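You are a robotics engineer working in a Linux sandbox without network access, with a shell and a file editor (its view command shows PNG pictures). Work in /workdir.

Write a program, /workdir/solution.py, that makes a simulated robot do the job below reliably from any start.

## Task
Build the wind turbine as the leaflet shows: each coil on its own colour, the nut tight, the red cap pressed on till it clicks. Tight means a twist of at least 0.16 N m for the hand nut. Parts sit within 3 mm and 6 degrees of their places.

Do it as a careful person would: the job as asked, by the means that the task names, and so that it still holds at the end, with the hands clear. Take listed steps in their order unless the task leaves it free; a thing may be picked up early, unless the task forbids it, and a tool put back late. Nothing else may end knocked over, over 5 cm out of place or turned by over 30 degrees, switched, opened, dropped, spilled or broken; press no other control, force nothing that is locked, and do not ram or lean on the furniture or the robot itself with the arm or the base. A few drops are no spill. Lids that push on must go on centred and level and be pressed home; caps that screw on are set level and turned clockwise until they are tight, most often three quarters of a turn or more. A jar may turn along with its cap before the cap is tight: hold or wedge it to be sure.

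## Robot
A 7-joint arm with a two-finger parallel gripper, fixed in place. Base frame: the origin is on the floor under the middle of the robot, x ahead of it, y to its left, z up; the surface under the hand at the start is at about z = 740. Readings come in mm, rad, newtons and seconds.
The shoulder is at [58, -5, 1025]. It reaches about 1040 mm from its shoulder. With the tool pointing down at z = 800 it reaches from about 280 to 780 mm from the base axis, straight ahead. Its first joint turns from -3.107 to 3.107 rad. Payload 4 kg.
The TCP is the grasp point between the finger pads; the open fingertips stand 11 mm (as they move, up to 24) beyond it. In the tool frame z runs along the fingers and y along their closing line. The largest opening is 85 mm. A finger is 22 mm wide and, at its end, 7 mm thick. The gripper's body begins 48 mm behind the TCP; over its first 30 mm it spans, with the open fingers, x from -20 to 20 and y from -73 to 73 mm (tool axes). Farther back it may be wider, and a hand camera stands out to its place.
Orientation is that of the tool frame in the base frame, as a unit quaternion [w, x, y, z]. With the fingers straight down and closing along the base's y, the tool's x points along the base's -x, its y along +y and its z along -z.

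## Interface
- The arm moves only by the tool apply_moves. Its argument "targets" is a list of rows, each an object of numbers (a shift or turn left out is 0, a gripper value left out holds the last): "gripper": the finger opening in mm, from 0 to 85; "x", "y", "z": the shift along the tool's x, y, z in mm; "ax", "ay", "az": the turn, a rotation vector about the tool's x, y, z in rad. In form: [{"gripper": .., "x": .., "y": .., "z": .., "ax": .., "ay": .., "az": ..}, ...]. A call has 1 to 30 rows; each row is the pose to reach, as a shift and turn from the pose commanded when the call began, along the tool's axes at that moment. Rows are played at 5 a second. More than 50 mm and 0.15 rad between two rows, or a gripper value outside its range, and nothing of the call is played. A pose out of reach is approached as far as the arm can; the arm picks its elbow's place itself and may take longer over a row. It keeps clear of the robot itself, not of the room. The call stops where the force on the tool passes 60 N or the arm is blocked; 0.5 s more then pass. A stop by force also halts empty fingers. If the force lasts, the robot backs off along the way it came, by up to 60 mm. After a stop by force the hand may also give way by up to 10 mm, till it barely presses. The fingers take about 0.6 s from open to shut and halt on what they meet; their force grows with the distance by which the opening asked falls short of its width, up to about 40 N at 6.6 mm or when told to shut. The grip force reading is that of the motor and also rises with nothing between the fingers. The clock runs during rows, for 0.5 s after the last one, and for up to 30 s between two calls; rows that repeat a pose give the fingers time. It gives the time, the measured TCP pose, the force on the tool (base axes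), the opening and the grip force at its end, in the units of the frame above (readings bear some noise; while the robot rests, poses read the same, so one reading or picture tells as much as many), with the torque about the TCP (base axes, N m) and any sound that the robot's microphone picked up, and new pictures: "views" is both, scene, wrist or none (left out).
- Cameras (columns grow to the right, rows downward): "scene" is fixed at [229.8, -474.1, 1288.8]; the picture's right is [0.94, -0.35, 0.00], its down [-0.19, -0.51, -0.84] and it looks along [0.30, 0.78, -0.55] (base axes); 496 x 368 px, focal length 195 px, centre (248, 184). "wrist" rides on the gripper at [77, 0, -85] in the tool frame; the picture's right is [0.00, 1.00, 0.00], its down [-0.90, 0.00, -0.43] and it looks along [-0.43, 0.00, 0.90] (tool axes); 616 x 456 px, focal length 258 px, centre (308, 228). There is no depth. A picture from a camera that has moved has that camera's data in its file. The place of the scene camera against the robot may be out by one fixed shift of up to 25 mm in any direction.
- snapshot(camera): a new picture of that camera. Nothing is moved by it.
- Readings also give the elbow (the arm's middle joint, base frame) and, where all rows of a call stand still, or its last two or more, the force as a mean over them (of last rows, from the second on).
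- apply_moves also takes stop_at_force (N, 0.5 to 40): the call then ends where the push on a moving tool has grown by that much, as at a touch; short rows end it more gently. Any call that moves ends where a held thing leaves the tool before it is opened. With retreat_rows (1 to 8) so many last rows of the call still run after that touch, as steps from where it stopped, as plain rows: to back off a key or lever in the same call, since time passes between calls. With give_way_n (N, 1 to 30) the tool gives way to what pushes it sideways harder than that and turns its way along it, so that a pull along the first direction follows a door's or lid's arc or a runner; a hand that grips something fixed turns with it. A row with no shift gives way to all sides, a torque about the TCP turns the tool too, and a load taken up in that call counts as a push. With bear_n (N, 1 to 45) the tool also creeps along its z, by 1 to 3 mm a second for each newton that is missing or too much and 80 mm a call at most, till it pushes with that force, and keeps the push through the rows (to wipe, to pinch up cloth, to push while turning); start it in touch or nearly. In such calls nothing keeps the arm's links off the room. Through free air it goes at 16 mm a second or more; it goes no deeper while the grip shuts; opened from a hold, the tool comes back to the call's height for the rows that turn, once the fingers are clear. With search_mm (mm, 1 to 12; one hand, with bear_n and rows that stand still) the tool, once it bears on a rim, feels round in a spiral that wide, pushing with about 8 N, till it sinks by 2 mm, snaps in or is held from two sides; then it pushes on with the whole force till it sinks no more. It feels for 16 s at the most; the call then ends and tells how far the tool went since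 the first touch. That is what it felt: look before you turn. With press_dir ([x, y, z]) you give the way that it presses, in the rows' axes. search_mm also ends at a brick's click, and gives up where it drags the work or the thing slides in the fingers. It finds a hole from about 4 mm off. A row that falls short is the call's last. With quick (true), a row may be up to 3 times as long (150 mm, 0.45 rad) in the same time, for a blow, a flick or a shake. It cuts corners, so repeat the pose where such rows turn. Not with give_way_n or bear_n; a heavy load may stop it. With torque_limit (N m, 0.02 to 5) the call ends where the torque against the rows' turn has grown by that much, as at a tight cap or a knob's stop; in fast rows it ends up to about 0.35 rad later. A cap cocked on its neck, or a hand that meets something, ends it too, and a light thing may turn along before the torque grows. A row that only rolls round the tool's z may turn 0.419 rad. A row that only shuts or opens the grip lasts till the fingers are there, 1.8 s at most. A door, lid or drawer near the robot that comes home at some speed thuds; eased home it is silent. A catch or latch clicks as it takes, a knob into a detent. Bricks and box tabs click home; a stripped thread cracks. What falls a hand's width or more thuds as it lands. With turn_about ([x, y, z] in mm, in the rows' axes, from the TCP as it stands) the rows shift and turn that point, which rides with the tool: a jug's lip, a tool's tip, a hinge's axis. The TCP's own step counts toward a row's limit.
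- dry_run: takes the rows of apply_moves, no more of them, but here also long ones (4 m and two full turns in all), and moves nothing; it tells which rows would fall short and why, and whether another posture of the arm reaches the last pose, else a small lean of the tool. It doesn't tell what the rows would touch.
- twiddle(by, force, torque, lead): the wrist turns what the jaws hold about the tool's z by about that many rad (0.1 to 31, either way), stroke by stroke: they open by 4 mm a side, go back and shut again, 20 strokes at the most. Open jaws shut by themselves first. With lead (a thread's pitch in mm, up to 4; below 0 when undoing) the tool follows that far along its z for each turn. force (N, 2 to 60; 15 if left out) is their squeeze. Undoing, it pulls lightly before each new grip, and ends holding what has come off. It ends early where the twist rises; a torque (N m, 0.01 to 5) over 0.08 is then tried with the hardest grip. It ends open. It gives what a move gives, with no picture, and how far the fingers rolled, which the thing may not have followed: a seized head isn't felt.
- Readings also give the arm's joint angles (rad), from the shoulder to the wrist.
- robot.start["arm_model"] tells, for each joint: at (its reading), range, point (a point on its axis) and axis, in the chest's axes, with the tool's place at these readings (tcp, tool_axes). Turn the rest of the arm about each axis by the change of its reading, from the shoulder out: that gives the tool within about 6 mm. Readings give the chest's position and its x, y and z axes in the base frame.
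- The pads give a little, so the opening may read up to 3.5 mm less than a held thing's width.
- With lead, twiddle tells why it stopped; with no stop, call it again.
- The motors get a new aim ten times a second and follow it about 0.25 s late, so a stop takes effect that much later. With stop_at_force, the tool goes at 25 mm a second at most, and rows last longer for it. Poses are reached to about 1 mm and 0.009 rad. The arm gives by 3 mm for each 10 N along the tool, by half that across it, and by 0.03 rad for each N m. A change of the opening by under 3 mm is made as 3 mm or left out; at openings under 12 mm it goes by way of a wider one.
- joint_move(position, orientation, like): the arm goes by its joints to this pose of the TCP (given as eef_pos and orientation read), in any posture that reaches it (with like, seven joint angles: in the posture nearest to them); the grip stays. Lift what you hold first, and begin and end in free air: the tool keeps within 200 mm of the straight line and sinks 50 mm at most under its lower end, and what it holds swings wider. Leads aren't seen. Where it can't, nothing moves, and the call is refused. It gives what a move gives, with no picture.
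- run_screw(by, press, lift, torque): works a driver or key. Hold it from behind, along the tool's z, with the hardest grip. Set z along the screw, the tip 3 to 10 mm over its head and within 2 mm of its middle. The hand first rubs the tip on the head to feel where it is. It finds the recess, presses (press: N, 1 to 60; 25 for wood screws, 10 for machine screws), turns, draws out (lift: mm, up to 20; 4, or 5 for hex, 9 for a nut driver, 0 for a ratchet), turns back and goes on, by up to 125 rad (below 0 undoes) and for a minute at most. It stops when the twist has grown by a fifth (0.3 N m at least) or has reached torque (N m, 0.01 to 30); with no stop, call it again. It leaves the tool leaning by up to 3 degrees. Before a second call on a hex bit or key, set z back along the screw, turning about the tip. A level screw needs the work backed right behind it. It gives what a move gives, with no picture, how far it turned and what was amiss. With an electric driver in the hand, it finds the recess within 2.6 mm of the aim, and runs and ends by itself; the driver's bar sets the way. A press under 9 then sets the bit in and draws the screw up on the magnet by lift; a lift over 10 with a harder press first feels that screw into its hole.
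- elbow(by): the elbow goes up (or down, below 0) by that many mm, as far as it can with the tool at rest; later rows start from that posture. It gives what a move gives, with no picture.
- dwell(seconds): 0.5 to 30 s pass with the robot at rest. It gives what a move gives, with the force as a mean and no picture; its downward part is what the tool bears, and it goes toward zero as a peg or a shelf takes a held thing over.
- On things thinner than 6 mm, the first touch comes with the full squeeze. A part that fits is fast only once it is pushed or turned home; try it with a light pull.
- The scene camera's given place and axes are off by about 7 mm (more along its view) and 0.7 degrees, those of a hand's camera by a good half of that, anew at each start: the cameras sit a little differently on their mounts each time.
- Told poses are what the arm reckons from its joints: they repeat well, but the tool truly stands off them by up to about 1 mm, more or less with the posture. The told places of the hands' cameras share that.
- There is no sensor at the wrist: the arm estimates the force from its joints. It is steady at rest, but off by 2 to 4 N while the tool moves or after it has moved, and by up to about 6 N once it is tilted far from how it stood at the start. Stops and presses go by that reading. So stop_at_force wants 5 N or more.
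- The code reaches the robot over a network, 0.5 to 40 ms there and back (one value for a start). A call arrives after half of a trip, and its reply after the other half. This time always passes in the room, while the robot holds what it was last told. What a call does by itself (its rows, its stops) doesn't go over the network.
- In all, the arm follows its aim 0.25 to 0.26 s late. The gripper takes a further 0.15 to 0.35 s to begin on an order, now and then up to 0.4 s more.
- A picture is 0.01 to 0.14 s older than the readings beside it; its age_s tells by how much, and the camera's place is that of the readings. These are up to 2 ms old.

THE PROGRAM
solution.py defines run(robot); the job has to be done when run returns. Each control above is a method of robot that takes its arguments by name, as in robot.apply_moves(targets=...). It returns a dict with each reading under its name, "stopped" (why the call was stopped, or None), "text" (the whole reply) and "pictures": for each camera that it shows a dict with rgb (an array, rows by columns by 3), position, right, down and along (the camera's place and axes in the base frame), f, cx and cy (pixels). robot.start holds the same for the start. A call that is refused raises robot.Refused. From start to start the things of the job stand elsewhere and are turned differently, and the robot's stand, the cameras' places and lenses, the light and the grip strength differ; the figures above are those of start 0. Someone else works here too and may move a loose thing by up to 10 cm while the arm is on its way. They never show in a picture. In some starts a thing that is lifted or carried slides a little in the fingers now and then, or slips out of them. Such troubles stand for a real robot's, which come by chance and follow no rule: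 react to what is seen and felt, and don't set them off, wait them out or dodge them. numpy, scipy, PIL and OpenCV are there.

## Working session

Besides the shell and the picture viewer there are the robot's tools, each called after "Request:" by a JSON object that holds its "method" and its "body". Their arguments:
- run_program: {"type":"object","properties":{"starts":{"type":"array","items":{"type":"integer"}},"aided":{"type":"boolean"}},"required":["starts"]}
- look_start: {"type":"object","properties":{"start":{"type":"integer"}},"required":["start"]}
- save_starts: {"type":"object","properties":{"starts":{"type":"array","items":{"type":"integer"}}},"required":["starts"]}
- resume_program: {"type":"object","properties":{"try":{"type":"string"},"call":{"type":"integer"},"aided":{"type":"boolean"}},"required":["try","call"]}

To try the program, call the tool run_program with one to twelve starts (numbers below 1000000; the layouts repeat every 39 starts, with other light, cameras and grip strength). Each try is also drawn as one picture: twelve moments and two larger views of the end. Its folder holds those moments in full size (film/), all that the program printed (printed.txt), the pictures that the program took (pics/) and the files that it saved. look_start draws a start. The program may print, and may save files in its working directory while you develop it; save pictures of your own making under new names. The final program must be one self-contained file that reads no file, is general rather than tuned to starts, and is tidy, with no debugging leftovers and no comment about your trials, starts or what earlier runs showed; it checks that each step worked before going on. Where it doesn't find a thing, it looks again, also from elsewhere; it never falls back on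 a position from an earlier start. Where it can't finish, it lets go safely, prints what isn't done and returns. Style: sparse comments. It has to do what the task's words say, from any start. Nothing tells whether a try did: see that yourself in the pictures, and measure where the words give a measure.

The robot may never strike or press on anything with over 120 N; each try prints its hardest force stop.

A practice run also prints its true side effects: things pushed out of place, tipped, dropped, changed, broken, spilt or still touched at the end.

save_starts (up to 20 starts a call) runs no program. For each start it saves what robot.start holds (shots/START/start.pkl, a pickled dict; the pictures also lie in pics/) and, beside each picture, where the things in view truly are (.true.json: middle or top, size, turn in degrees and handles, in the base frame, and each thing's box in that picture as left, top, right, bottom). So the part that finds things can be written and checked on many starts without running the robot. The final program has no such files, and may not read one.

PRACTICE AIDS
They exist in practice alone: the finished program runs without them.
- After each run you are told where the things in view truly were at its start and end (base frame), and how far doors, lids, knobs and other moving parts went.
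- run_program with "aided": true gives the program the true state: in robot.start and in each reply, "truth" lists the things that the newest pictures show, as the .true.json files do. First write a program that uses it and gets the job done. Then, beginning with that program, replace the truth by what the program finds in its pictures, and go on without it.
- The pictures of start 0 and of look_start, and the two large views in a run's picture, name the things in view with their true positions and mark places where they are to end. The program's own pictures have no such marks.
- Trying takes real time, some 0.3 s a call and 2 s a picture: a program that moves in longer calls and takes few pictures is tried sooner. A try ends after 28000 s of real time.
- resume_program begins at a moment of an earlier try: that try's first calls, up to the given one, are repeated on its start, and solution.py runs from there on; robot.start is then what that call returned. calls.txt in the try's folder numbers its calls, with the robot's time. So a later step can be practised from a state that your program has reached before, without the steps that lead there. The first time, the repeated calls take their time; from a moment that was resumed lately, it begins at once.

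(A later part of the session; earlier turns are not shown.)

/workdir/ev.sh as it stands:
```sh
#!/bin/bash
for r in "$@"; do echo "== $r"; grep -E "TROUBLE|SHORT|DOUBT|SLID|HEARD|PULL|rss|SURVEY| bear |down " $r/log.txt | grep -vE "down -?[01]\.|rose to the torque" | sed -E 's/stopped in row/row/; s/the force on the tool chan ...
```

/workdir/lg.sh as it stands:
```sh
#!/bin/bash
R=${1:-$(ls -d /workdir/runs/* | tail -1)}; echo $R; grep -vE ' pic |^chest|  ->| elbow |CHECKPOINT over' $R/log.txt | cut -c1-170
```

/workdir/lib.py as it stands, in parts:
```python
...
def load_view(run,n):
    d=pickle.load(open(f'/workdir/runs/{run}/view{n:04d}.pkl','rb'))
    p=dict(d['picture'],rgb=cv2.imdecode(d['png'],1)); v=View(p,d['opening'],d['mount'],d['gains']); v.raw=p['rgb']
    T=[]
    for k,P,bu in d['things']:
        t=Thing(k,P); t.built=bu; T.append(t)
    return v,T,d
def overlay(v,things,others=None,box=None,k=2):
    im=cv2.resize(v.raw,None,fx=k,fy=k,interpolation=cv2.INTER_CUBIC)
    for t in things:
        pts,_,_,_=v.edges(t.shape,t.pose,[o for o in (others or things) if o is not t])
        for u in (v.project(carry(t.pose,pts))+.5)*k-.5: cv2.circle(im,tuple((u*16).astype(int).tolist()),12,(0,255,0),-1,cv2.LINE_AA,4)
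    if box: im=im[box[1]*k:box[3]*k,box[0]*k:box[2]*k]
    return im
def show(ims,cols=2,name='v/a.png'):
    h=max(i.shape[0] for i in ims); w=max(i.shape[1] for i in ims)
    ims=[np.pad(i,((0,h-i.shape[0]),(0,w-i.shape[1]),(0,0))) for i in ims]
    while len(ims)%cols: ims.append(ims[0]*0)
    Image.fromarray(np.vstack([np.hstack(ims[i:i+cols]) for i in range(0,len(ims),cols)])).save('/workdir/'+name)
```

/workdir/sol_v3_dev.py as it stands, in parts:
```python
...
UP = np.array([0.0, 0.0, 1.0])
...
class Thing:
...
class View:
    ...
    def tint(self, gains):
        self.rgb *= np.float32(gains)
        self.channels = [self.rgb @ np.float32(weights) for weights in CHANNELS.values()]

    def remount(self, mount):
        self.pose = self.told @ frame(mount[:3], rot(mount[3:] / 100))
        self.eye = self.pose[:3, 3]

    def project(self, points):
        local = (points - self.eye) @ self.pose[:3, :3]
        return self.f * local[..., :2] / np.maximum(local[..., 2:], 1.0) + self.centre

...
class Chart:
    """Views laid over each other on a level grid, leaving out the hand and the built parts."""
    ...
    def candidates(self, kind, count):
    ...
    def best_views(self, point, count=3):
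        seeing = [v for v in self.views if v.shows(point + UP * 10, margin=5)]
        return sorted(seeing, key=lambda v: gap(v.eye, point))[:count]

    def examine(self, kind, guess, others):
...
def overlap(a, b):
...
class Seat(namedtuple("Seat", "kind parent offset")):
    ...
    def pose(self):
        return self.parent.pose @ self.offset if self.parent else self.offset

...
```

View /workdir/runs/018_start16/film.png

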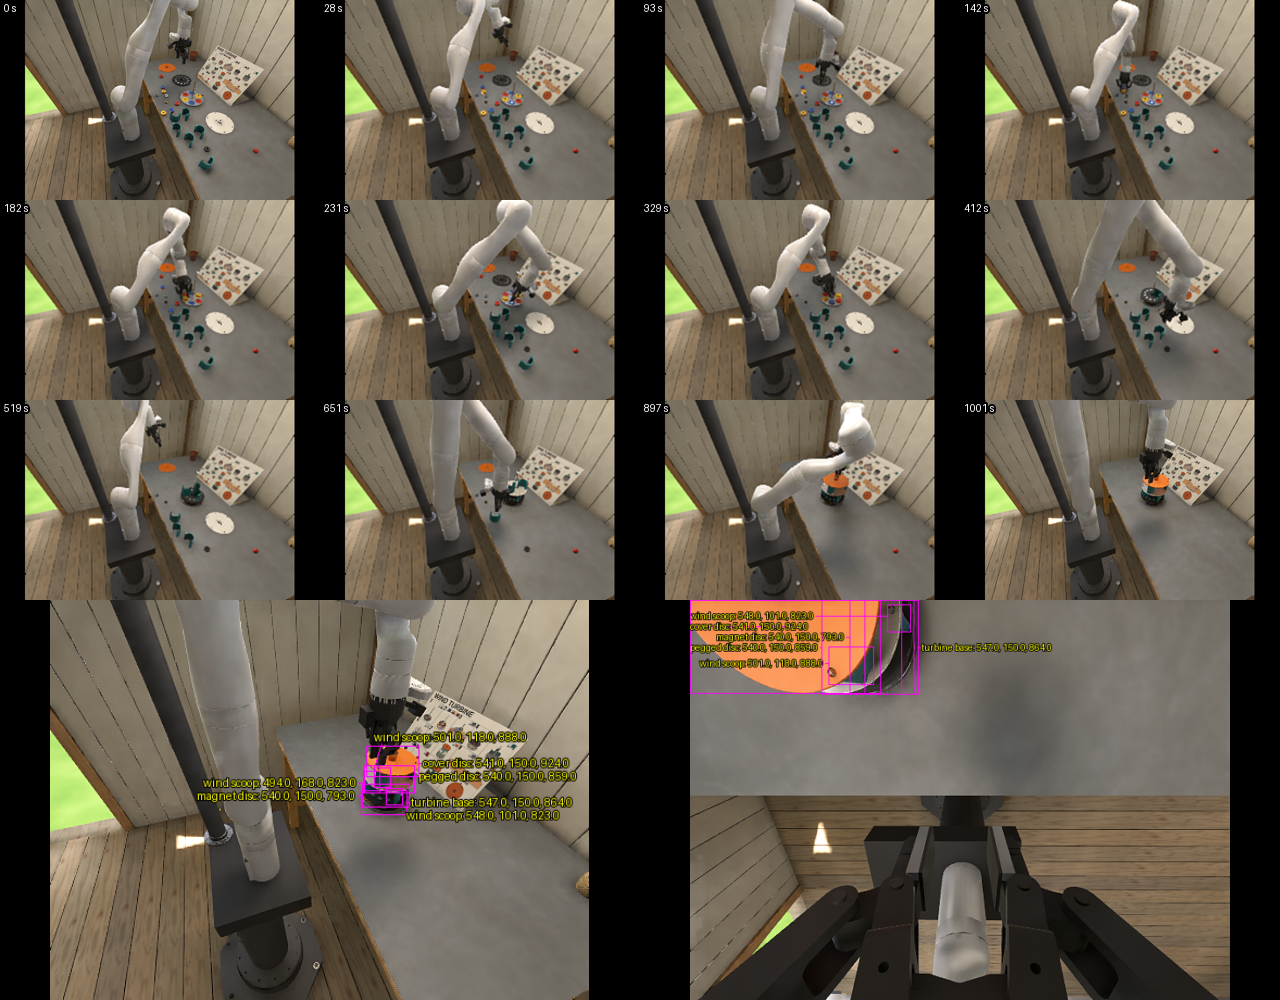

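```bash
cd /workdir
f(){ ./lg.sh runs/$1 | grep -vE "found|CHECKPOINT" | awk -v a=$2 -v b=$3 '{n=substr($1,2)+0; if(n>=a&&n<=b)print}' | sed -E 's/ [0-9]+s ([0-9]+r)\]/]/' | cut -c1-115 | sed 's/stopped in row/row/; s/the force on the tool changed.*/force/'; echo; }; f 018_start15 250 316; f 018_start16 210 247; f 018_start4 317 324; f 018_start4 353 361; f 018_start4 407 416; grep -h "found nut" runs/01[78]*/log.txt | awk '{printf "%s ", $NF}'
```

```text
[251]    sight scoop [-0.26, 0.09, 0.0, 0.0, 0.0, 0.29] 0.78 111
[253]    sight scoop [-0.09, 0.1, 0.0, 0.0, 0.0, -0.0] 0.72 205
[255]    grip 6.1 32.6 [-0.7 -1.4  0. ]
[256]    taken [0.26, -0.26, 0.07, -0.0, -0.0, -0.25] 0.73 50
[257] travel 24 rows to [617.46  23.84 871.77  -5.94  -0.  ]
[259]    track magnet disc [0.13, 0.34, -0.02, 0.0, 0.0, -0.02] 0.89 78
[259]    hold [1.27, -0.3, 1.25, -0.23, 0.03, -0.72] 0.74 0.77 54 6.1 SLID
[261]    down 3.27 [-1.3  0.   7.1] [1.0, 0.71, 3.08, -0.44, -0.05, 0.07]
[262]    hold [-0.18, 0.05, 0.37, -0.16, -0.67, -0.16] 0.66 0.66 59 6.1 
[264]    track magnet disc [-0.76, -1.05, -0.18, 0.0, 0.0, -0.3] 0.89 73
[264]    hold [-0.08, 0.05, 0.6, -0.13, -0.54, -0.29] 0.71 0.74 59 6.1 
[267]    bear 8 {'search_mm': 3.5} [626.26 251.61 850.  ] [ 0.8 -1.7  5.8] .0001, 1.0]]
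[269]    down 1.72 [ 0.1 -2.4  6.1] [2.37, 3.69, 1.17, -1.09, 1.16, -0.42]
[270]    hold [-0.76, 0.38, 0.59, -0.31, -1.15, -0.33] 0.69 0.64 60 6.1 SLID
[273]    placed scoop [-0.87, 0.63, 0.13, 0.0, 0.0, -0.09] 0.72 104
[273] plan scoop None 9.7
[273] travel 21 rows to [ 403.28    9.88  881.59 -116.66   -0.  ]
[275]    sight scoop [-0.13, 0.38, 0.0, 0.0, 0.0, 0.12] 0.78 115
[277]    sight scoop [-0.12, -0.22, 0.0, 0.0, 0.0, -0.07] 0.7 209
[279]    grip 6.1 32.5 [ 0.3 -1.1  0.8]
[280]    taken [-0.07, -0.04, -0.04, 0.0, -0.0, 0.15] 0.69 48
[281] travel 42 rows to [513.29  23.63 871.47 114.36  -0.  ]
[284]    track magnet disc [-0.32, 0.47, 0.25, 0.0, 0.0, 0.29] 0.93 78
[284]    hold [0.99, -0.36, 1.09, -0.23, -0.32, -0.92] 0.81 0.78 54 6.1 SLID
[286]    down 1.79 [-1.7 -2.3  7.3] [-0.77, 0.8, 1.67, 0.09, -0.31, 0.09]
[287]    hold [-0.02, 0.03, 0.11, 0.03, -0.01, -0.11] 0.77 0.77 55 6.1 
[289]    track magnet disc [0.07, 0.13, 0.03, 0.0, 0.0, -0.11] 0.89 72
[289]    hold [0.21, 0.06, 0.19, -0.05, 0.13, -0.23] 0.84 0.84 54 6.1 
[292]    bear 8 {'search_mm': 3.5} [529.93 210.4  848.53] [-3.7 -1.7  8.3] .0001, 1.0]]
[294]    down 0.18 [-2.7 -1.1  5.6] [-0.92, 4.29, -0.2, 0.24, -0.99, -3.38]
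[295]    hold [-0.56, 0.22, -0.03, -0.17, -0.84, -0.2] 0.75 0.75 57 6.1 
[298]    placed scoop [2.22, 2.33, 0.09, 0.0, 0.0, -2.79] 0.85 65
[298] TROUBLE the scoop is not in its place
[299] travel 26 rows to [ 428.53  -44.43 1039.54   44.43  -25.  ]
[301] travel 9 rows to [ 310.06   -9.28 1039.54    9.28  -25.  ]
[303] travel 8 rows to [ 365.56   33.17 1039.54  -33.17  -25.  ]
[306] travel 8 rows to [ 544.18   55.78 1039.54  -55.78  -25.  ]
[308] travel 7 rows to [ 692.23   40.55 1039.54  -40.55  -25.  ]
[310] travel 8 rows to [ 562.74   20.82 1039.54  -20.82  -25.  ]
[312] travel 8 rows to [ 528.37   -5.43 1039.54    5.43  -25.  ]
[314] travel 8 rows to [ 605.54  -29.7  1039.54   29.7   -25.  ]
[316]    track magnet disc [0.96, 0.09, 0.06, 0.0, 0.0, -3.11] 0.84 507
[316] SURVEY missing {'scoop': 1}
[316]    placed scoop [0.42, 0.26, 0.4, 0.0, 0.0, 0.0] 0.9 314
[316] plan pegged disc None 11.9
[316] travel 23 rows to [ 563.36   21.28 1032.89  125.61   35.  ]

[210]    taken [0.39, -0.14, 0.09, 0.0, -0.0, -1.21] 0.63 54
[211] travel 39 rows to [448.79  20.51 872.44 115.91  -0.  ]
[214]    track magnet disc [-0.34, -0.06, -0.02, 0.0, 0.0, -0.2] 0.98 72
[214]    hold [0.75, -0.14, 1.14, -0.11, -0.4, -0.23] 0.91 0.86 57 6.0 SLID
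[216]    down 2.1 [-0.5  0.3  4.2] [-0.4, 0.36, 2.08, -0.2, -0.28, 0.16]
[217]    hold [-0.05, 0.06, 0.45, -0.03, 0.22, -0.0] 0.9 0.9 57 6.0 
[219]    track magnet disc [0.48, -0.08, 0.08, 0.0, 0.0, -0.0] 0.89 70
[219]    hold [0.05, -0.02, 0.2, -0.02, 0.14, -0.02] 0.91 0.91 56 6.0 
[222]    bear 8 {'search_mm': 3.5} [479.71 162.16 849.38] [-7.5 -2.4  9.8] .0001, 1.0]]
[224]    down -0.03 [-6.  -2.3  5.9] [-1.36, 5.23, 0.09, -0.52, -0.16, -1.31]
[225]    hold [-1.79, 0.01, -0.11, -0.07, -1.84, 0.55] 0.91 0.91 60 6.0 SLID
[228]    placed scoop [1.42, 2.4, 0.41, 0.0, 0.0, -2.71] 0.93 97
[228] TROUBLE the scoop is not in its place
[228] travel 26 rows to [ 509.9   -48.18 1041.05   48.18  -20.  ]
[230] travel 8 rows to [ 371.62  -23.81 1041.05   23.81  -20.  ]
[232] travel 7 rows to [ 349.28   13.24 1041.05  -13.24  -20.  ]
[235] travel 8 rows to [ 460.11   42.36 1041.05  -42.36  -20.  ]
[237] travel 7 rows to [ 621.29   56.82 1041.05  -56.82  -20.  ]
[239] travel 9 rows to [ 640.08   28.97 1041.05  -28.97  -20.  ]
[241] travel 7 rows to [ 565.69    8.13 1041.05   -8.13  -20.  ]
[243] travel 7 rows to [ 579.74  -15.   1041.05   15.    -20.  ]
[245] travel 7 rows to [ 676.76  -34.16 1041.05   34.16  -20.  ]
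[247]    track magnet disc [-0.36, -0.15, 0.12, 0.0, 0.0, -3.39] 0.85 496
[247] SURVEY missing {'nut': 1, 'scoop': 1}
[247]    placed scoop [0.36, 0.02, 0.69, 0.0, 0.0, 0.82] 0.95 320
[247] plan pegged disc None 12.4
[247] travel 22 rows to [ 498.78   18.07 1033.57  127.96   35.  ]

[318]    sight scoop [-0.2, 0.02, 0.0, 0.0, -0.0, 0.6] 0.86 91
[320]    sight scoop [0.02, 0.11, 0.0, 0.0, -0.0, 0.01] 0.88 163
[322]    grip 9.7 41.9 [-1.7 -0.7 -1. ]
[324] TROUBLE the scoop is not between the fingers
[324] travel 24 rows to [ 495.78  -41.73 1039.95   41.73  -22.  ]

[353]    track pegged disc [-0.03, -1.01, 0.17, 0.0, 0.0, 0.1] 0.9 268
[353] SURVEY missing {}
[353] plan scoop None inf
[353] plan scoop (0, -18, 35, -35, -48, -60) 21.5
[353] travel 25 rows to [859.97 -27.3  883.96 -13.48 -35.  ]
[355]    sight scoop [-0.07, 0.05, 0.0, 0.0, 0.0, 0.56] 0.79 83
[357]    sight scoop [-0.08, -0.03, 0.0, -0.0, -0.0, -0.15] 0.8 156
[359]    grip 9.9 41.6 [-1.2  1.1  0.5]
[361] TROUBLE the scoop is not between the fingers
[361] travel 15 rows to [ 428.53  -44.43 1039.95   44.43  -25.  ]

[407]    track pegged disc [0.38, 0.23, -0.07, 0.0, 0.0, -0.03] 0.83 245
[407] SURVEY missing {}
[407] plan scoop None inf
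[407] plan scoop (0, -18, 35, -35, -48, -60) 21.8
[407] travel 8 rows to [851.77 -27.27 883.96 -18.1  -35.  ]
[409]    sight scoop [-0.12, -0.16, 0.0, 0.0, 0.0, 1.5] 0.82 83
[411]    sight scoop [-0.06, 0.12, 0.0, -0.0, -0.0, -0.67] 0.82 167
[413]    grip 8.4 42.0 [-1.7  1.4  0.7]
[414]    taken [-1.56, 1.29, -0.95, 0.24, -0.0, -0.35] 0.56 69
[415] travel 13 rows to [584.72 -36.58 826.07 -65.85 -35.  ]

0.91 0.8 0.85 0.91 0.92 0.88 0.88 0.89 0.84 0.66 0.95 0.88 0.82 0.94 0.78 0.93 0.68 0.71 0.92 0.93 0.94 0.87 0.9 0.96 0.94 0.99 0.97 0.97 0.94 0.89 0.95 0.75 
```

```bash
cd /workdir; cat > t0.py <<'E'
from lib import *
ims=[]
for run,lo,hi,last in (('018_start16',3,20,397),('018_start15',41,59,316),('018_start4',93,111,353)):
    av=sorted(int(f[-8:-4]) for f in glob.glob(f'runs/{run}/view*.pkl'))
    _,T2,d2=load_view(run,min(a for a in av if a>last))
    _,T,d=load_view(run,min(a for a in av if a>max(hi,36)))
    nut=[t for t in T2 if t.kind=='nut'][0]
    vs=[load_view(run,n)[0] for n in av if lo<=n<=hi]
    if lo<5:
        for v in vs: v.tint(d['gains']); v.remount(d['mount'])
    ch=Chart(vs,d['things'][0][1][2,3],[t for t in T if t.built][1:])
    print(run,nut.at,len(vs))
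    for g,s in ch.candidates('nut',6):
        f=ch.examine('nut',g,T); print('  ',g[:2,3],round(s,2),round(f.quality,2),f.count,[t.kind for t in T if overlap(Thing('nut',g),t)])
    f=ch.examine('nut',nut.pose,T); print('  true',f.quality,f.count,f.pose[:3,3])
    for v in ch.best_views(nut.at):
        u=v.project(nut.at+UP*7).astype(int); r=35
        ims.append(overlay(v,[nut],box=(max(u[0]-r,0),max(u[1]-r,0),u[0]+r,u[1]+r),k=4))
    while len(ims)%3: ims.append(ims[0]*0)
show(ims,cols=3)
E
OMP_NUM_THREADS=1 python3 t0.py
```

```text
018_start16 [ 419.3  -228.84  741.05] 8
   [771. 186.] 1.22 0.35 212 []
   [916.5 202.5] 1.14 0.36 211 []
   [909.  99.] 1.1 0.25 213 []
   [861.  223.5] 1.08 0.21 213 []
   [855. 330.] 1.07 0.28 214 []
   [559.5 196.5] 1.0 0.0 0 ['base']
  true 0.9149865093630485 207 [ 419.31 -229.55  741.05]
018_start15 [ 589.1  -273.23  739.54] 9
   [820.5 139.5] 1.25 0.32 214 []
   [ 459.  -166.5] 1.12 0.29 180 ['cap']
   [571.5 153. ] 1.02 0.0 0 ['base']
   [454.5 -49.5] 1.0 0.46 91 ['scoop']
   [553.5 151.5] 1.0 0.0 0 ['base']
   [363. 210.] 0.99 0.15 94 ['scoop']
  true 0.8632077487458321 214 [ 588.98 -272.87  739.54]
018_start4 [ 666.37 -323.48  739.95] 9
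   [907.5   4.5] 1.17 0.3 211 []
   [ 555. -171.] 1.05 0.3 163 ['cap']
   [681.  490.5] 1.04 0.25 40 ['cover disc']
   [909.   19.5] 1.01 0.25 213 []
   [ 478.5 -109.5] 0.96 0.28 104 ['scoop']
   [895.5 108. ] 0.93 0.24 212 []
  true 0.7740002209258007 218 [ 666.19 -323.58  739.95]
```

View /workdir/v/a.png

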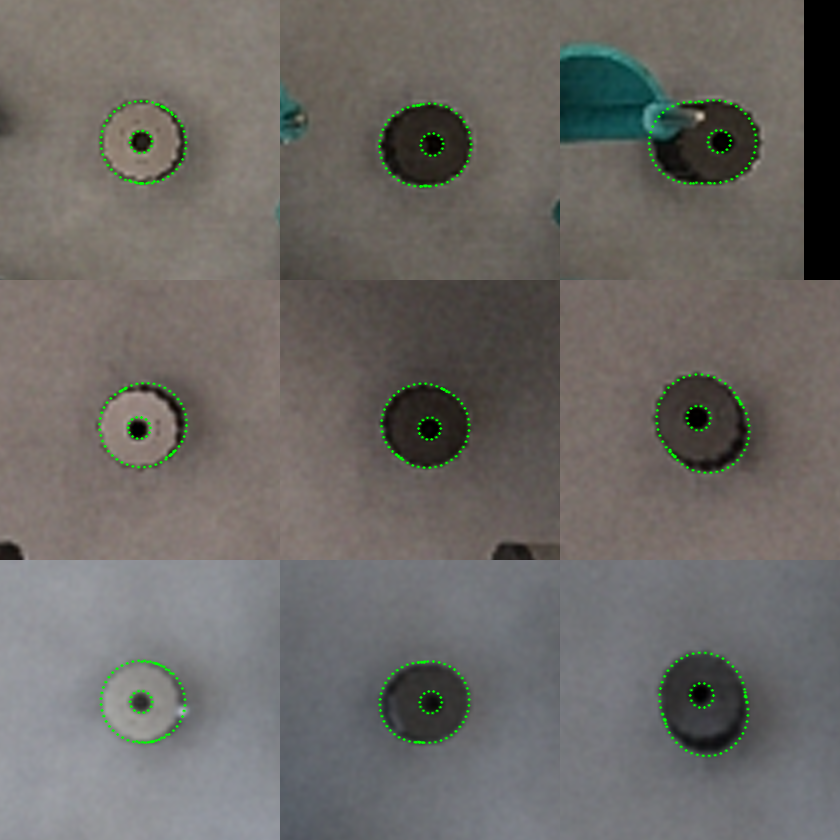

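```bash
cd /workdir && ls && wc -l src/*.py && cat build.sh
```

```text
base0.py
base1.py
build.sh
ev.sh
lg.sh
lib.py
m0.npy
meas.py
meas2.py
pics
runs
seqs.pkl
shots
sol_v3_dev.py
solution.py
src
src_v1
src_v2
start0
states
t0.py
t1.py
t2.py
t3.py
t4.py
v
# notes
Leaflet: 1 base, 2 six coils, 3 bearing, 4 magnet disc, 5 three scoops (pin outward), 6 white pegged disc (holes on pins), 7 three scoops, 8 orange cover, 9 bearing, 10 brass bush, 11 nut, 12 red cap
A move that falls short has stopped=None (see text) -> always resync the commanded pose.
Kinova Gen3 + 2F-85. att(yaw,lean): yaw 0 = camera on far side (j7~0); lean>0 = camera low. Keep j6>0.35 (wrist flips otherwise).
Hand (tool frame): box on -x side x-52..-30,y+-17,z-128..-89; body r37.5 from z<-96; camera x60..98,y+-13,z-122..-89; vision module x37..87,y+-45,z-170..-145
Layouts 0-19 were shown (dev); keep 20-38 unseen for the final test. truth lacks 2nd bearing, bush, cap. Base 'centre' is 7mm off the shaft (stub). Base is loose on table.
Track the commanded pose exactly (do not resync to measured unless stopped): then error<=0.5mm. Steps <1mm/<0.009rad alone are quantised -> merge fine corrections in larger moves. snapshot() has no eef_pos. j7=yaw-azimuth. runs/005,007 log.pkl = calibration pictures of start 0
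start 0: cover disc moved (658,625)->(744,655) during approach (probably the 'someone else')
Wrist cam: pinhole, f right, centre = told-0.5px; mount error ~5mm/0.6deg per start (fit 6 dof on base patches, meas.py). Base top z=758, patches r23 at radius 56.
Told camera position = eef_pos + const bias(0.5mm, base frame) + 0.15 noise -> take tool pose from the camera data.
DIMS (above table): base r85 top18, collar r12 top28, coil pegs r4 top32, shaft r5 to 221, M8 to 247, black stub 14 long on a yellow patch's side. coil r18 h16 hole5.3; bearing r15 h12 rings 12.2/8.3/5.4; magnet disc r85 t8 hub r13 h26 bore5.35, pegs r3 h10 at radius 22 & 76 (yaw+120k), magnets r7.5 at 56 (15deg off); white t5 hub h23, holes r3.75 at 76 (yaw+120k), pegs at +60; cover same w/o pegs; scoop posts r6.5 chord54 h60 pin to 70, x=inner->pin, apex at +y; bush r11 h12; nut r15.6 h14 hole4.2; cap r11 h22 dome.
Stack: bearing 28, magnet 40, scoops 48, white 108, scoops 113, cover 173, bearing 196, bush 208, nut ~220. Leaflet rotor yaw: lower pegs at stub direction-90+120k (keep it so).
Plan: leaned (35deg, camera low) grasps guide parts down the shaft; move base closer if >~630 from shoulder; src/*.py concatenated by build.sh into solution.py
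  157 src/a_geom.py
  195 src/b_parts.py
  181 src/c2_survey.py
  186 src/c_vision.py
  102 src/d_arm.py
  393 src/e_plan.py
  190 src/f_scout.py
  249 src/g_build.py
  102 src/z_debug.py
 1755 total
#!/bin/bash
cd /workdir
F="src/a_geom.py src/b_parts.py src/c_vision.py src/c2_survey.py src/d_arm.py src/e_plan.py src/f_scout.py src/g_build.py"
python3 - "$1" $F <<'P'
import sys
s="\n\n\n".join(open(f).read().strip("\n") for f in sys.argv[2:])+"\n"
if sys.argv[1]=="final": s="".join(l for l in s.splitlines(True) if not l.rstrip().endswith("#dbg"))
else: s+=open("src/z_debug.py").read()
open("solution.py","w").write(s)
compile(s,"solution.py","exec")
print(len(s.splitlines()),"lines")
P
```

```bash
cd /workdir && cat src/a_geom.py src/b_parts.py
```

```text
"""Builds the wind turbine kit in the leaflet's twelve steps, guided by the wrist camera."""
import itertools
from collections import namedtuple
from functools import lru_cache

import cv2
import numpy as np
from scipy.ndimage import distance_transform_edt, map_coordinates
from scipy.optimize import least_squares
from scipy.spatial import cKDTree
from scipy.spatial.transform import Rotation

DEG = np.pi / 180
UP = np.array([0.0, 0.0, 1.0])


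class Trouble(Exception):
    """A step did not work; it may be tried again."""


# ---------------------------------------------------------------- geometry

def wrap(a, period=2 * np.pi):
    return (a + period / 2) % period - period / 2


def polar(r, a, z=0.0):
    return np.stack(np.broadcast_arrays(r * np.cos(a), r * np.sin(a), z), -1)


def unit(v):
    return v / (np.linalg.norm(v, axis=-1, keepdims=True) + 1e-12)


def rot(vector):
    return Rotation.from_rotvec(vector).as_matrix()


def rotvec(matrix):
    return Rotation.from_matrix(matrix).as_rotvec()


def frame(p, R=np.eye(3)):
    T = np.eye(4)
    T[:3, :3], T[:3, 3] = R, p
    return T


def flat(p, yaw=0.0):
    return frame(p, rot(UP * yaw))


def inv(T):
    return frame(-T[:3, :3].T @ T[:3, 3], T[:3, :3].T)


def carry(T, points):
    return points @ T[:3, :3].T + T[:3, 3]


def shifted(T, d):
    return frame(T[:3, 3] + d, T[:3, :3])


def yaw_of(T):
    return np.arctan2(-T[0, 1], T[1, 1])


def tilt_of(T):
    return np.arccos(np.clip(T[2, 2], -1, 1))


def gap(a, b):
    return float(np.hypot(a[0] - b[0], a[1] - b[1]))


def attitude(yaw, lean=0.0):
    """Tool axes: the camera's side points along yaw, and the hand leans over to that side."""
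    yaw, lean = np.broadcast_arrays(yaw, lean)
    x = polar(np.cos(lean), yaw, -np.sin(lean))
    y = polar(1.0, yaw - np.pi / 2)
    return np.stack([x, y, np.cross(x, y)], -1)


def heading(T):
    """Yaw and lean of a tool pose."""
    return np.arctan2(T[..., 0, 1], -T[..., 1, 1]), np.arctan2(-T[..., 2, 0], -T[..., 2, 2])


# ---------------------------------------------------------------- arm and hand

SHOULDER = np.array([60.0, 0.0, 1025.0])
UPPER_ARM, FOREARM, HAND_LENGTH = 420.8, 314.3, 309.5
LENS = frame([77.0, 0.0, -84.3], rot([0, -0.4446, 0]) @ rot(UP * np.pi / 2))


def azimuth(p):
    return np.arctan2(p[..., 1], p[..., 0] - SHOULDER[0])


def posture(p, R):
    """Elbow-up joint angles, their least room to a limit (rad), the elbow and the wrist."""
    x, z = R[..., 0], R[..., 2]
    wrist = p - HAND_LENGTH * z
    az, w = azimuth(wrist), wrist - SHOULDER
    fold = ((w ** 2).sum(-1) - UPPER_ARM ** 2 - FOREARM ** 2) / (2 * UPPER_ARM * FOREARM)
    q4 = np.arccos(np.clip(fold, -1, 1))
    q2 = (np.arctan2(np.hypot(w[..., 0], w[..., 1]), w[..., 2])
          - np.arctan2(FOREARM * np.sin(q4), UPPER_ARM + FOREARM * np.cos(q4)))
    fore = polar(np.sin(q2 + q4), az, np.cos(q2 + q4))
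    under = polar(np.cos(q2 + q4), az, -np.sin(q2 + q4))
    along = (z * fore).sum(-1)
    q6 = np.arccos(np.clip(along, -1, 1))
    q5 = np.arctan2((z * polar(1.0, az - np.pi / 2)).sum(-1), (z * under).sum(-1))
    x0 = unit(fore - along[..., None] * z)
    q7 = np.arctan2((np.cross(x, x0) * z).sum(-1), (x0 * x).sum(-1))
    room = np.min([q4 - 0.3, 2.45 - q4, q6 - 0.3, 2.0 - q6, 2.2 - abs(q5), 2.92 - abs(q7)], 0)
    elbow = SHOULDER + UPPER_ARM * polar(np.sin(q2), az, np.cos(q2))
    return np.stack([az, q2, 0 * az, q4, q5, q6, q7], -1), room, elbow, wrist


def tip_length(opening):
    """How far the fingertips stand beyond the TCP; they swing out as they close."""
    return 11 + 0.93 * (np.sqrt(57.15 ** 2 - (opening / 2 - 5) ** 2) - 43.1)


def hand_boxes(opening):
    """The gripper as boxes (low corner, high corner) in the tool frame; the two pads come first."""
    y, z = opening / 2, tip_length(opening)
    finger = [([-11, y, z - 10], [11, y + 8, z]), ([-11, y, z - 38], [11, y + 13, z - 10]),
              ([-14, y, z - 56], [14, y + 29, z - 38]), ([-20, 0, -96], [20, max(66, y + 31), z - 52])]
    boxes = []
    for lo, hi in finger:
        boxes += [(lo, hi), ([lo[0], -hi[1], lo[2]], [hi[0], -lo[1], hi[2]])]
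    return np.array(boxes, float)


def box_spheres(lo, hi, radius):
    axes = [np.linspace(a + radius, b - radius, int((b - a) / radius / 1.4 + 0.6))
            if b - a > 2 * radius else [(a + b) / 2] for a, b in zip(lo, hi)]
    return [(*c, radius * 1.22) for c in itertools.product(*axes)]


@lru_cache
def hand_spheres(opening):
    """The hand with its camera, its boxes and the wrist, as spheres (x, y, z, radius)."""
    spheres = []
    for (lo, hi), radius in zip(hand_boxes(opening), (4, 4, 6.5, 6.5, 9, 9, 11, 11)):
        spheres += box_spheres(lo, hi, radius)
    spheres += box_spheres([-53, -18, -129], [-30, 18, -89], 7)
    spheres += box_spheres([58, -15, -124], [99, 15, -88], 10)
    spheres += box_spheres([37, -46, -172], [88, 46, -144], 13)
    spheres += [(48, 0, -122, 10)] + [(0, 0, z, 40) for z in range(-115, -250, -20)]
    spheres += [(0, 0, z, 52) for z in (-265, -290, -315)]
    return np.array(spheres)


# ---------------------------------------------------------------- the kit (mm, z up from a part's foot)

BORE, SEAT_CIRCLE, INNER_PEGS, OUTER_PEGS = 5.35, 56.0, 22.0, 76.0
BASE_TOP, SHAFT_STEP, SHAFT_TOP = 18.0, 221.0, 247.0
SCOOP_ARC, SCOOP_HEIGHT = 27.0, 60.0
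COLOURS = ("yellow", "blue", "red")
THIRDS = np.arange(3) * 120 * DEG
CHANNELS = {"light": (0.3, 0.55, 0.15), "red": (1, -1, 0), "yellow": (0, 1, -1), "blue": (-1, 0, 1),
            "teal": (-1, 0.85, 0), "warm": (1, 0, -1)}
CHANNEL_INDEX = {name: i for i, name in enumerate(CHANNELS)}


class Shape:
    """A part as upright cylinders, and as edge points with the contrast to expect across them.

    An edge's sign is 1 where its channel is stronger inside, -1 where it is weaker and 0 for any contrast.
    """

    def __init__(self, radius, height, period=None, open_side=-np.inf):
        self.radius, self.height, self.period, self.open_side = radius, height, period, open_side
        self.solids, self.rims, self.flanks = np.zeros((0, 5)), np.zeros((0, 12)), np.zeros((0, 7))

    def solid(self, r, z0, z1, at=(0, 0)):
        self.solids = np.vstack([self.solids, [at[0], at[1], r, z0, z1]])

    def rim(self, r, z, channel, sign, at=(0, 0), count=None, arc=(0, 360), outline=False):
        count = count or int(np.clip(2.2 * r, 10, 90))
        a = (arc[0] + (arc[1] - arc[0]) * (np.arange(count) + 0.5) / count) * DEG
        tags = np.tile([CHANNEL_INDEX[channel], sign, outline], (count, 1))
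        rows = np.c_[polar(r, a, z) + [at[0], at[1], 0], polar(1.0, a + np.pi / 2), polar(1.0, a), tags]
        self.rims = np.vstack([self.rims, rows])

    def flank(self, r, heights, channel, sign, at=(0, 0), slope=0.0):
        for z in heights:
            self.flanks = np.vstack([self.flanks, [at[0], at[1], z, r, slope, CHANNEL_INDEX[channel], sign]])

    def spheres(self):
        """A rough hull, as rows of x, y, z and radius."""
        if self.period == 2 * np.pi:
            rings = [polar(SCOOP_ARC, np.linspace(0, np.pi, 9), z) for z in np.linspace(6, 62, 7)]
        else:
            top = min(self.height, 16) - 5
            rings = [polar(r, np.arange(0, 6.28, 12 / max(r, 12)), z)
                     for r in np.arange(self.radius - 6, 0, -12) for z in (5, top)]
        points = np.vstack(rings)
        return np.c_[points, np.full(len(points), 6.5)]

    def edges(self, eye):
        """Points, normals of their planes through the eye (outward) and tags (channel, sign, outline)."""
        points, outward = self.rims[:, :3], self.rims[:, 6:9]
        normals = unit(np.cross(self.rims[:, 3:6], points - eye))
        normals *= np.sign((normals * outward).sum(1))[:, None]
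        found = [(points, normals, self.rims[:, 9:])]
        centre, r, slope = self.flanks[:, :3], self.flanks[:, 3], self.flanks[:, 4]
        to_eye = eye - centre
        cosine = (r - np.tan(slope) * to_eye[:, 2]) / (np.hypot(to_eye[:, 0], to_eye[:, 1]) + 1e-9)
        for side in (-1, 1):
            a = np.arctan2(to_eye[:, 1], to_eye[:, 0]) + side * np.arccos(np.clip(cosine, -1, 1))
            points = centre + polar(r, a)
            ok = (abs(cosine) < 1) & (points[:, 1] > self.open_side)
            found.append((points[ok], polar(np.cos(slope), a, np.sin(slope))[ok],
                          np.c_[self.flanks[:, 5:], np.ones(len(r))][ok]))
        return [np.concatenate(column) for column in zip(*found)]


def seat_offset(k):
    """Coil seat k of the base; the base's x points to a yellow seat."""
    return polar(SEAT_CIRCLE, k * 60 * DEG, BASE_TOP)


def base_shape():
    shape = Shape(85, SHAFT_TOP, np.pi)
    shape.solid(85, 0, BASE_TOP)
    shape.solid(12, 0, 28)
    shape.solid(5, 0, SHAFT_TOP)
    for k in range(6):
        shape.solid(4, 0, 32, seat_offset(k))
        shape.rim(23.15, BASE_TOP, COLOURS[k % 3], 1, seat_offset(k), 30)
    return shape


def coil_shape(colour):
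    shape = Shape(18, 16)
    shape.solid(18, 0, 16)
    shape.rim(18, 16, colour, 1)
    shape.rim(5.3, 16, "light", -1, count=16)
    return shape


def bearing_shape():
    shape = Shape(15, 12)
    shape.solid(15, 0, 12)
    shape.rim(12.2, 12, "light", -1, count=32)
    shape.rim(8.3, 12, "light", 1, count=24)
    return shape


def bush_shape():
    shape = Shape(11, 12)
    shape.solid(10.8, 0.8, 11.7)
    shape.rim(10.7, 11.6, "yellow", 1, outline=True, count=32)
    shape.rim(10.7, 1.0, "yellow", 1, outline=True, count=32)
    shape.flank(10.8, (3, 6, 9), "yellow", 1)
    shape.rim(5.35, 11.3, "light", -1, count=20)
    return shape


def nut_shape():
    shape = Shape(15.5, 14)
    shape.solid(15.7, 2.8, 11.2)
    shape.solid(12, 0, 13.3)
    shape.rim(15.7, 11.2, "light", -1, outline=True, count=44)
    shape.rim(15.7, 2.8, "light", -1, outline=True, count=44)
    shape.flank(15.7, (4, 7, 10), "light", -1)
    shape.rim(4.24, 13, "light", -1, count=14)
    return shape


def cap_shape():
    shape = Shape(11, 22)
    shape.solid(11, 0, 9)
    shape.solid(7, 9, 18)
    shape.rim(10.9, 0.2, "red", 1, outline=True, count=32)
    shape.flank(11, (2, 4, 6), "red", 1)
    for a in np.arange(2, 80, 2) * DEG:
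        shape.flank(11 * np.cos(a), [7.8 + 14 * np.sin(a)], "red", 1, slope=np.arctan(11 / 14 * np.tan(a)))
    return shape


def disc_shape(thickness, channel, sign, pegs=None, holes=False):
    shape = Shape(85, thickness + 18, 120 * DEG)
    shape.thickness, shape.pegs = thickness, pegs
    shape.solid(85, 0, thickness)
    shape.solid(13, 0, shape.height)
    shape.rim(BORE, shape.height, "light", -1, count=20)
    for a in THIRDS:
        if holes:
            shape.rim(3.75, thickness, "light", -1, polar(OUTER_PEGS, a), 16)
        if pegs is not None:
            for r in (INNER_PEGS, OUTER_PEGS):
                shape.solid(3, 0, thickness + 10, polar(r, a + pegs))
    if holes:
        shape.rim(84.7, thickness - 0.2, channel, sign)
    else:
        shape.rim(84.8, thickness - 0.3, channel, sign, outline=True, count=60)
        shape.rim(84.8, 0.3, channel, sign, outline=True, count=60)
        for k in range(12):
            shape.rim(7.6, thickness, "light", 1, polar(SEAT_CIRCLE, (15 + 30 * k) * DEG), 12)
    return shape


def scoop_shape():
    """Its x runs from the plain post to the post with the pin; the wall bulges towards y."""
    shape = Shape(34, 70, 2 * np.pi, open_side=-7)
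    for a in np.linspace(12, 168, 32) * DEG:
        shape.solid(1.8, 0, SCOOP_HEIGHT, polar(26.85, a))
    for z in (0.1, SCOOP_HEIGHT - 0.1):
        shape.rim(28.3, z, "teal", 1, count=30, arc=(15, 165), outline=True)
        shape.rim(25.4, z, "teal", -1, count=30, arc=(15, 165), outline=True)
    heights = np.linspace(4, 56, 12)
    shape.flank(28.3, heights, "teal", 1)
    for x in (-SCOOP_ARC, SCOOP_ARC):
        shape.solid(6.3, 0, SCOOP_HEIGHT, (x, 0))
        shape.flank(6.3, heights, "teal", 1, (x, 0))
        for z in (0.3, SCOOP_HEIGHT - 0.5):
            shape.rim(6.2, z, "teal", 1, (x, 0), 18, outline=True)
    shape.solid(3, 0, 70, (SCOOP_ARC, 0))
    return shape


SHAPES = {"base": base_shape(), "bearing": bearing_shape(), "bush": bush_shape(), "nut": nut_shape(),
          "cap": cap_shape(), "scoop": scoop_shape(),
          "magnet disc": disc_shape(8, "light", -1, pegs=0.0),
          "pegged disc": disc_shape(5, "light", 1, pegs=60 * DEG, holes=True),
          "cover disc": disc_shape(5, "warm", 1, holes=True),
          **{colour + " coil": coil_shape(colour) for colour in COLOURS}}
KIT = {**dict.fromkeys(SHAPES, 1), "bearing": 2, "scoop": 6, **{colour + " coil": 2 for colour in COLOURS}}


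class Thing:
    def __init__(self, kind, pose):
        self.kind, self.shape, self.pose = kind, SHAPES[kind], pose
        self.built = False

    @property
    def at(self):
        return self.pose[:3, 3]

    def cylinders(self):
        """Rows of x, y, radius, bottom and top in the base frame."""
        solids = self.shape.solids
        foot, top = (carry(self.pose, solids[:, [0, 1, k]]) for k in (3, 4))
        return np.c_[(foot + top)[:, :2] / 2, solids[:, 2], foot[:, 2], top[:, 2]]
```

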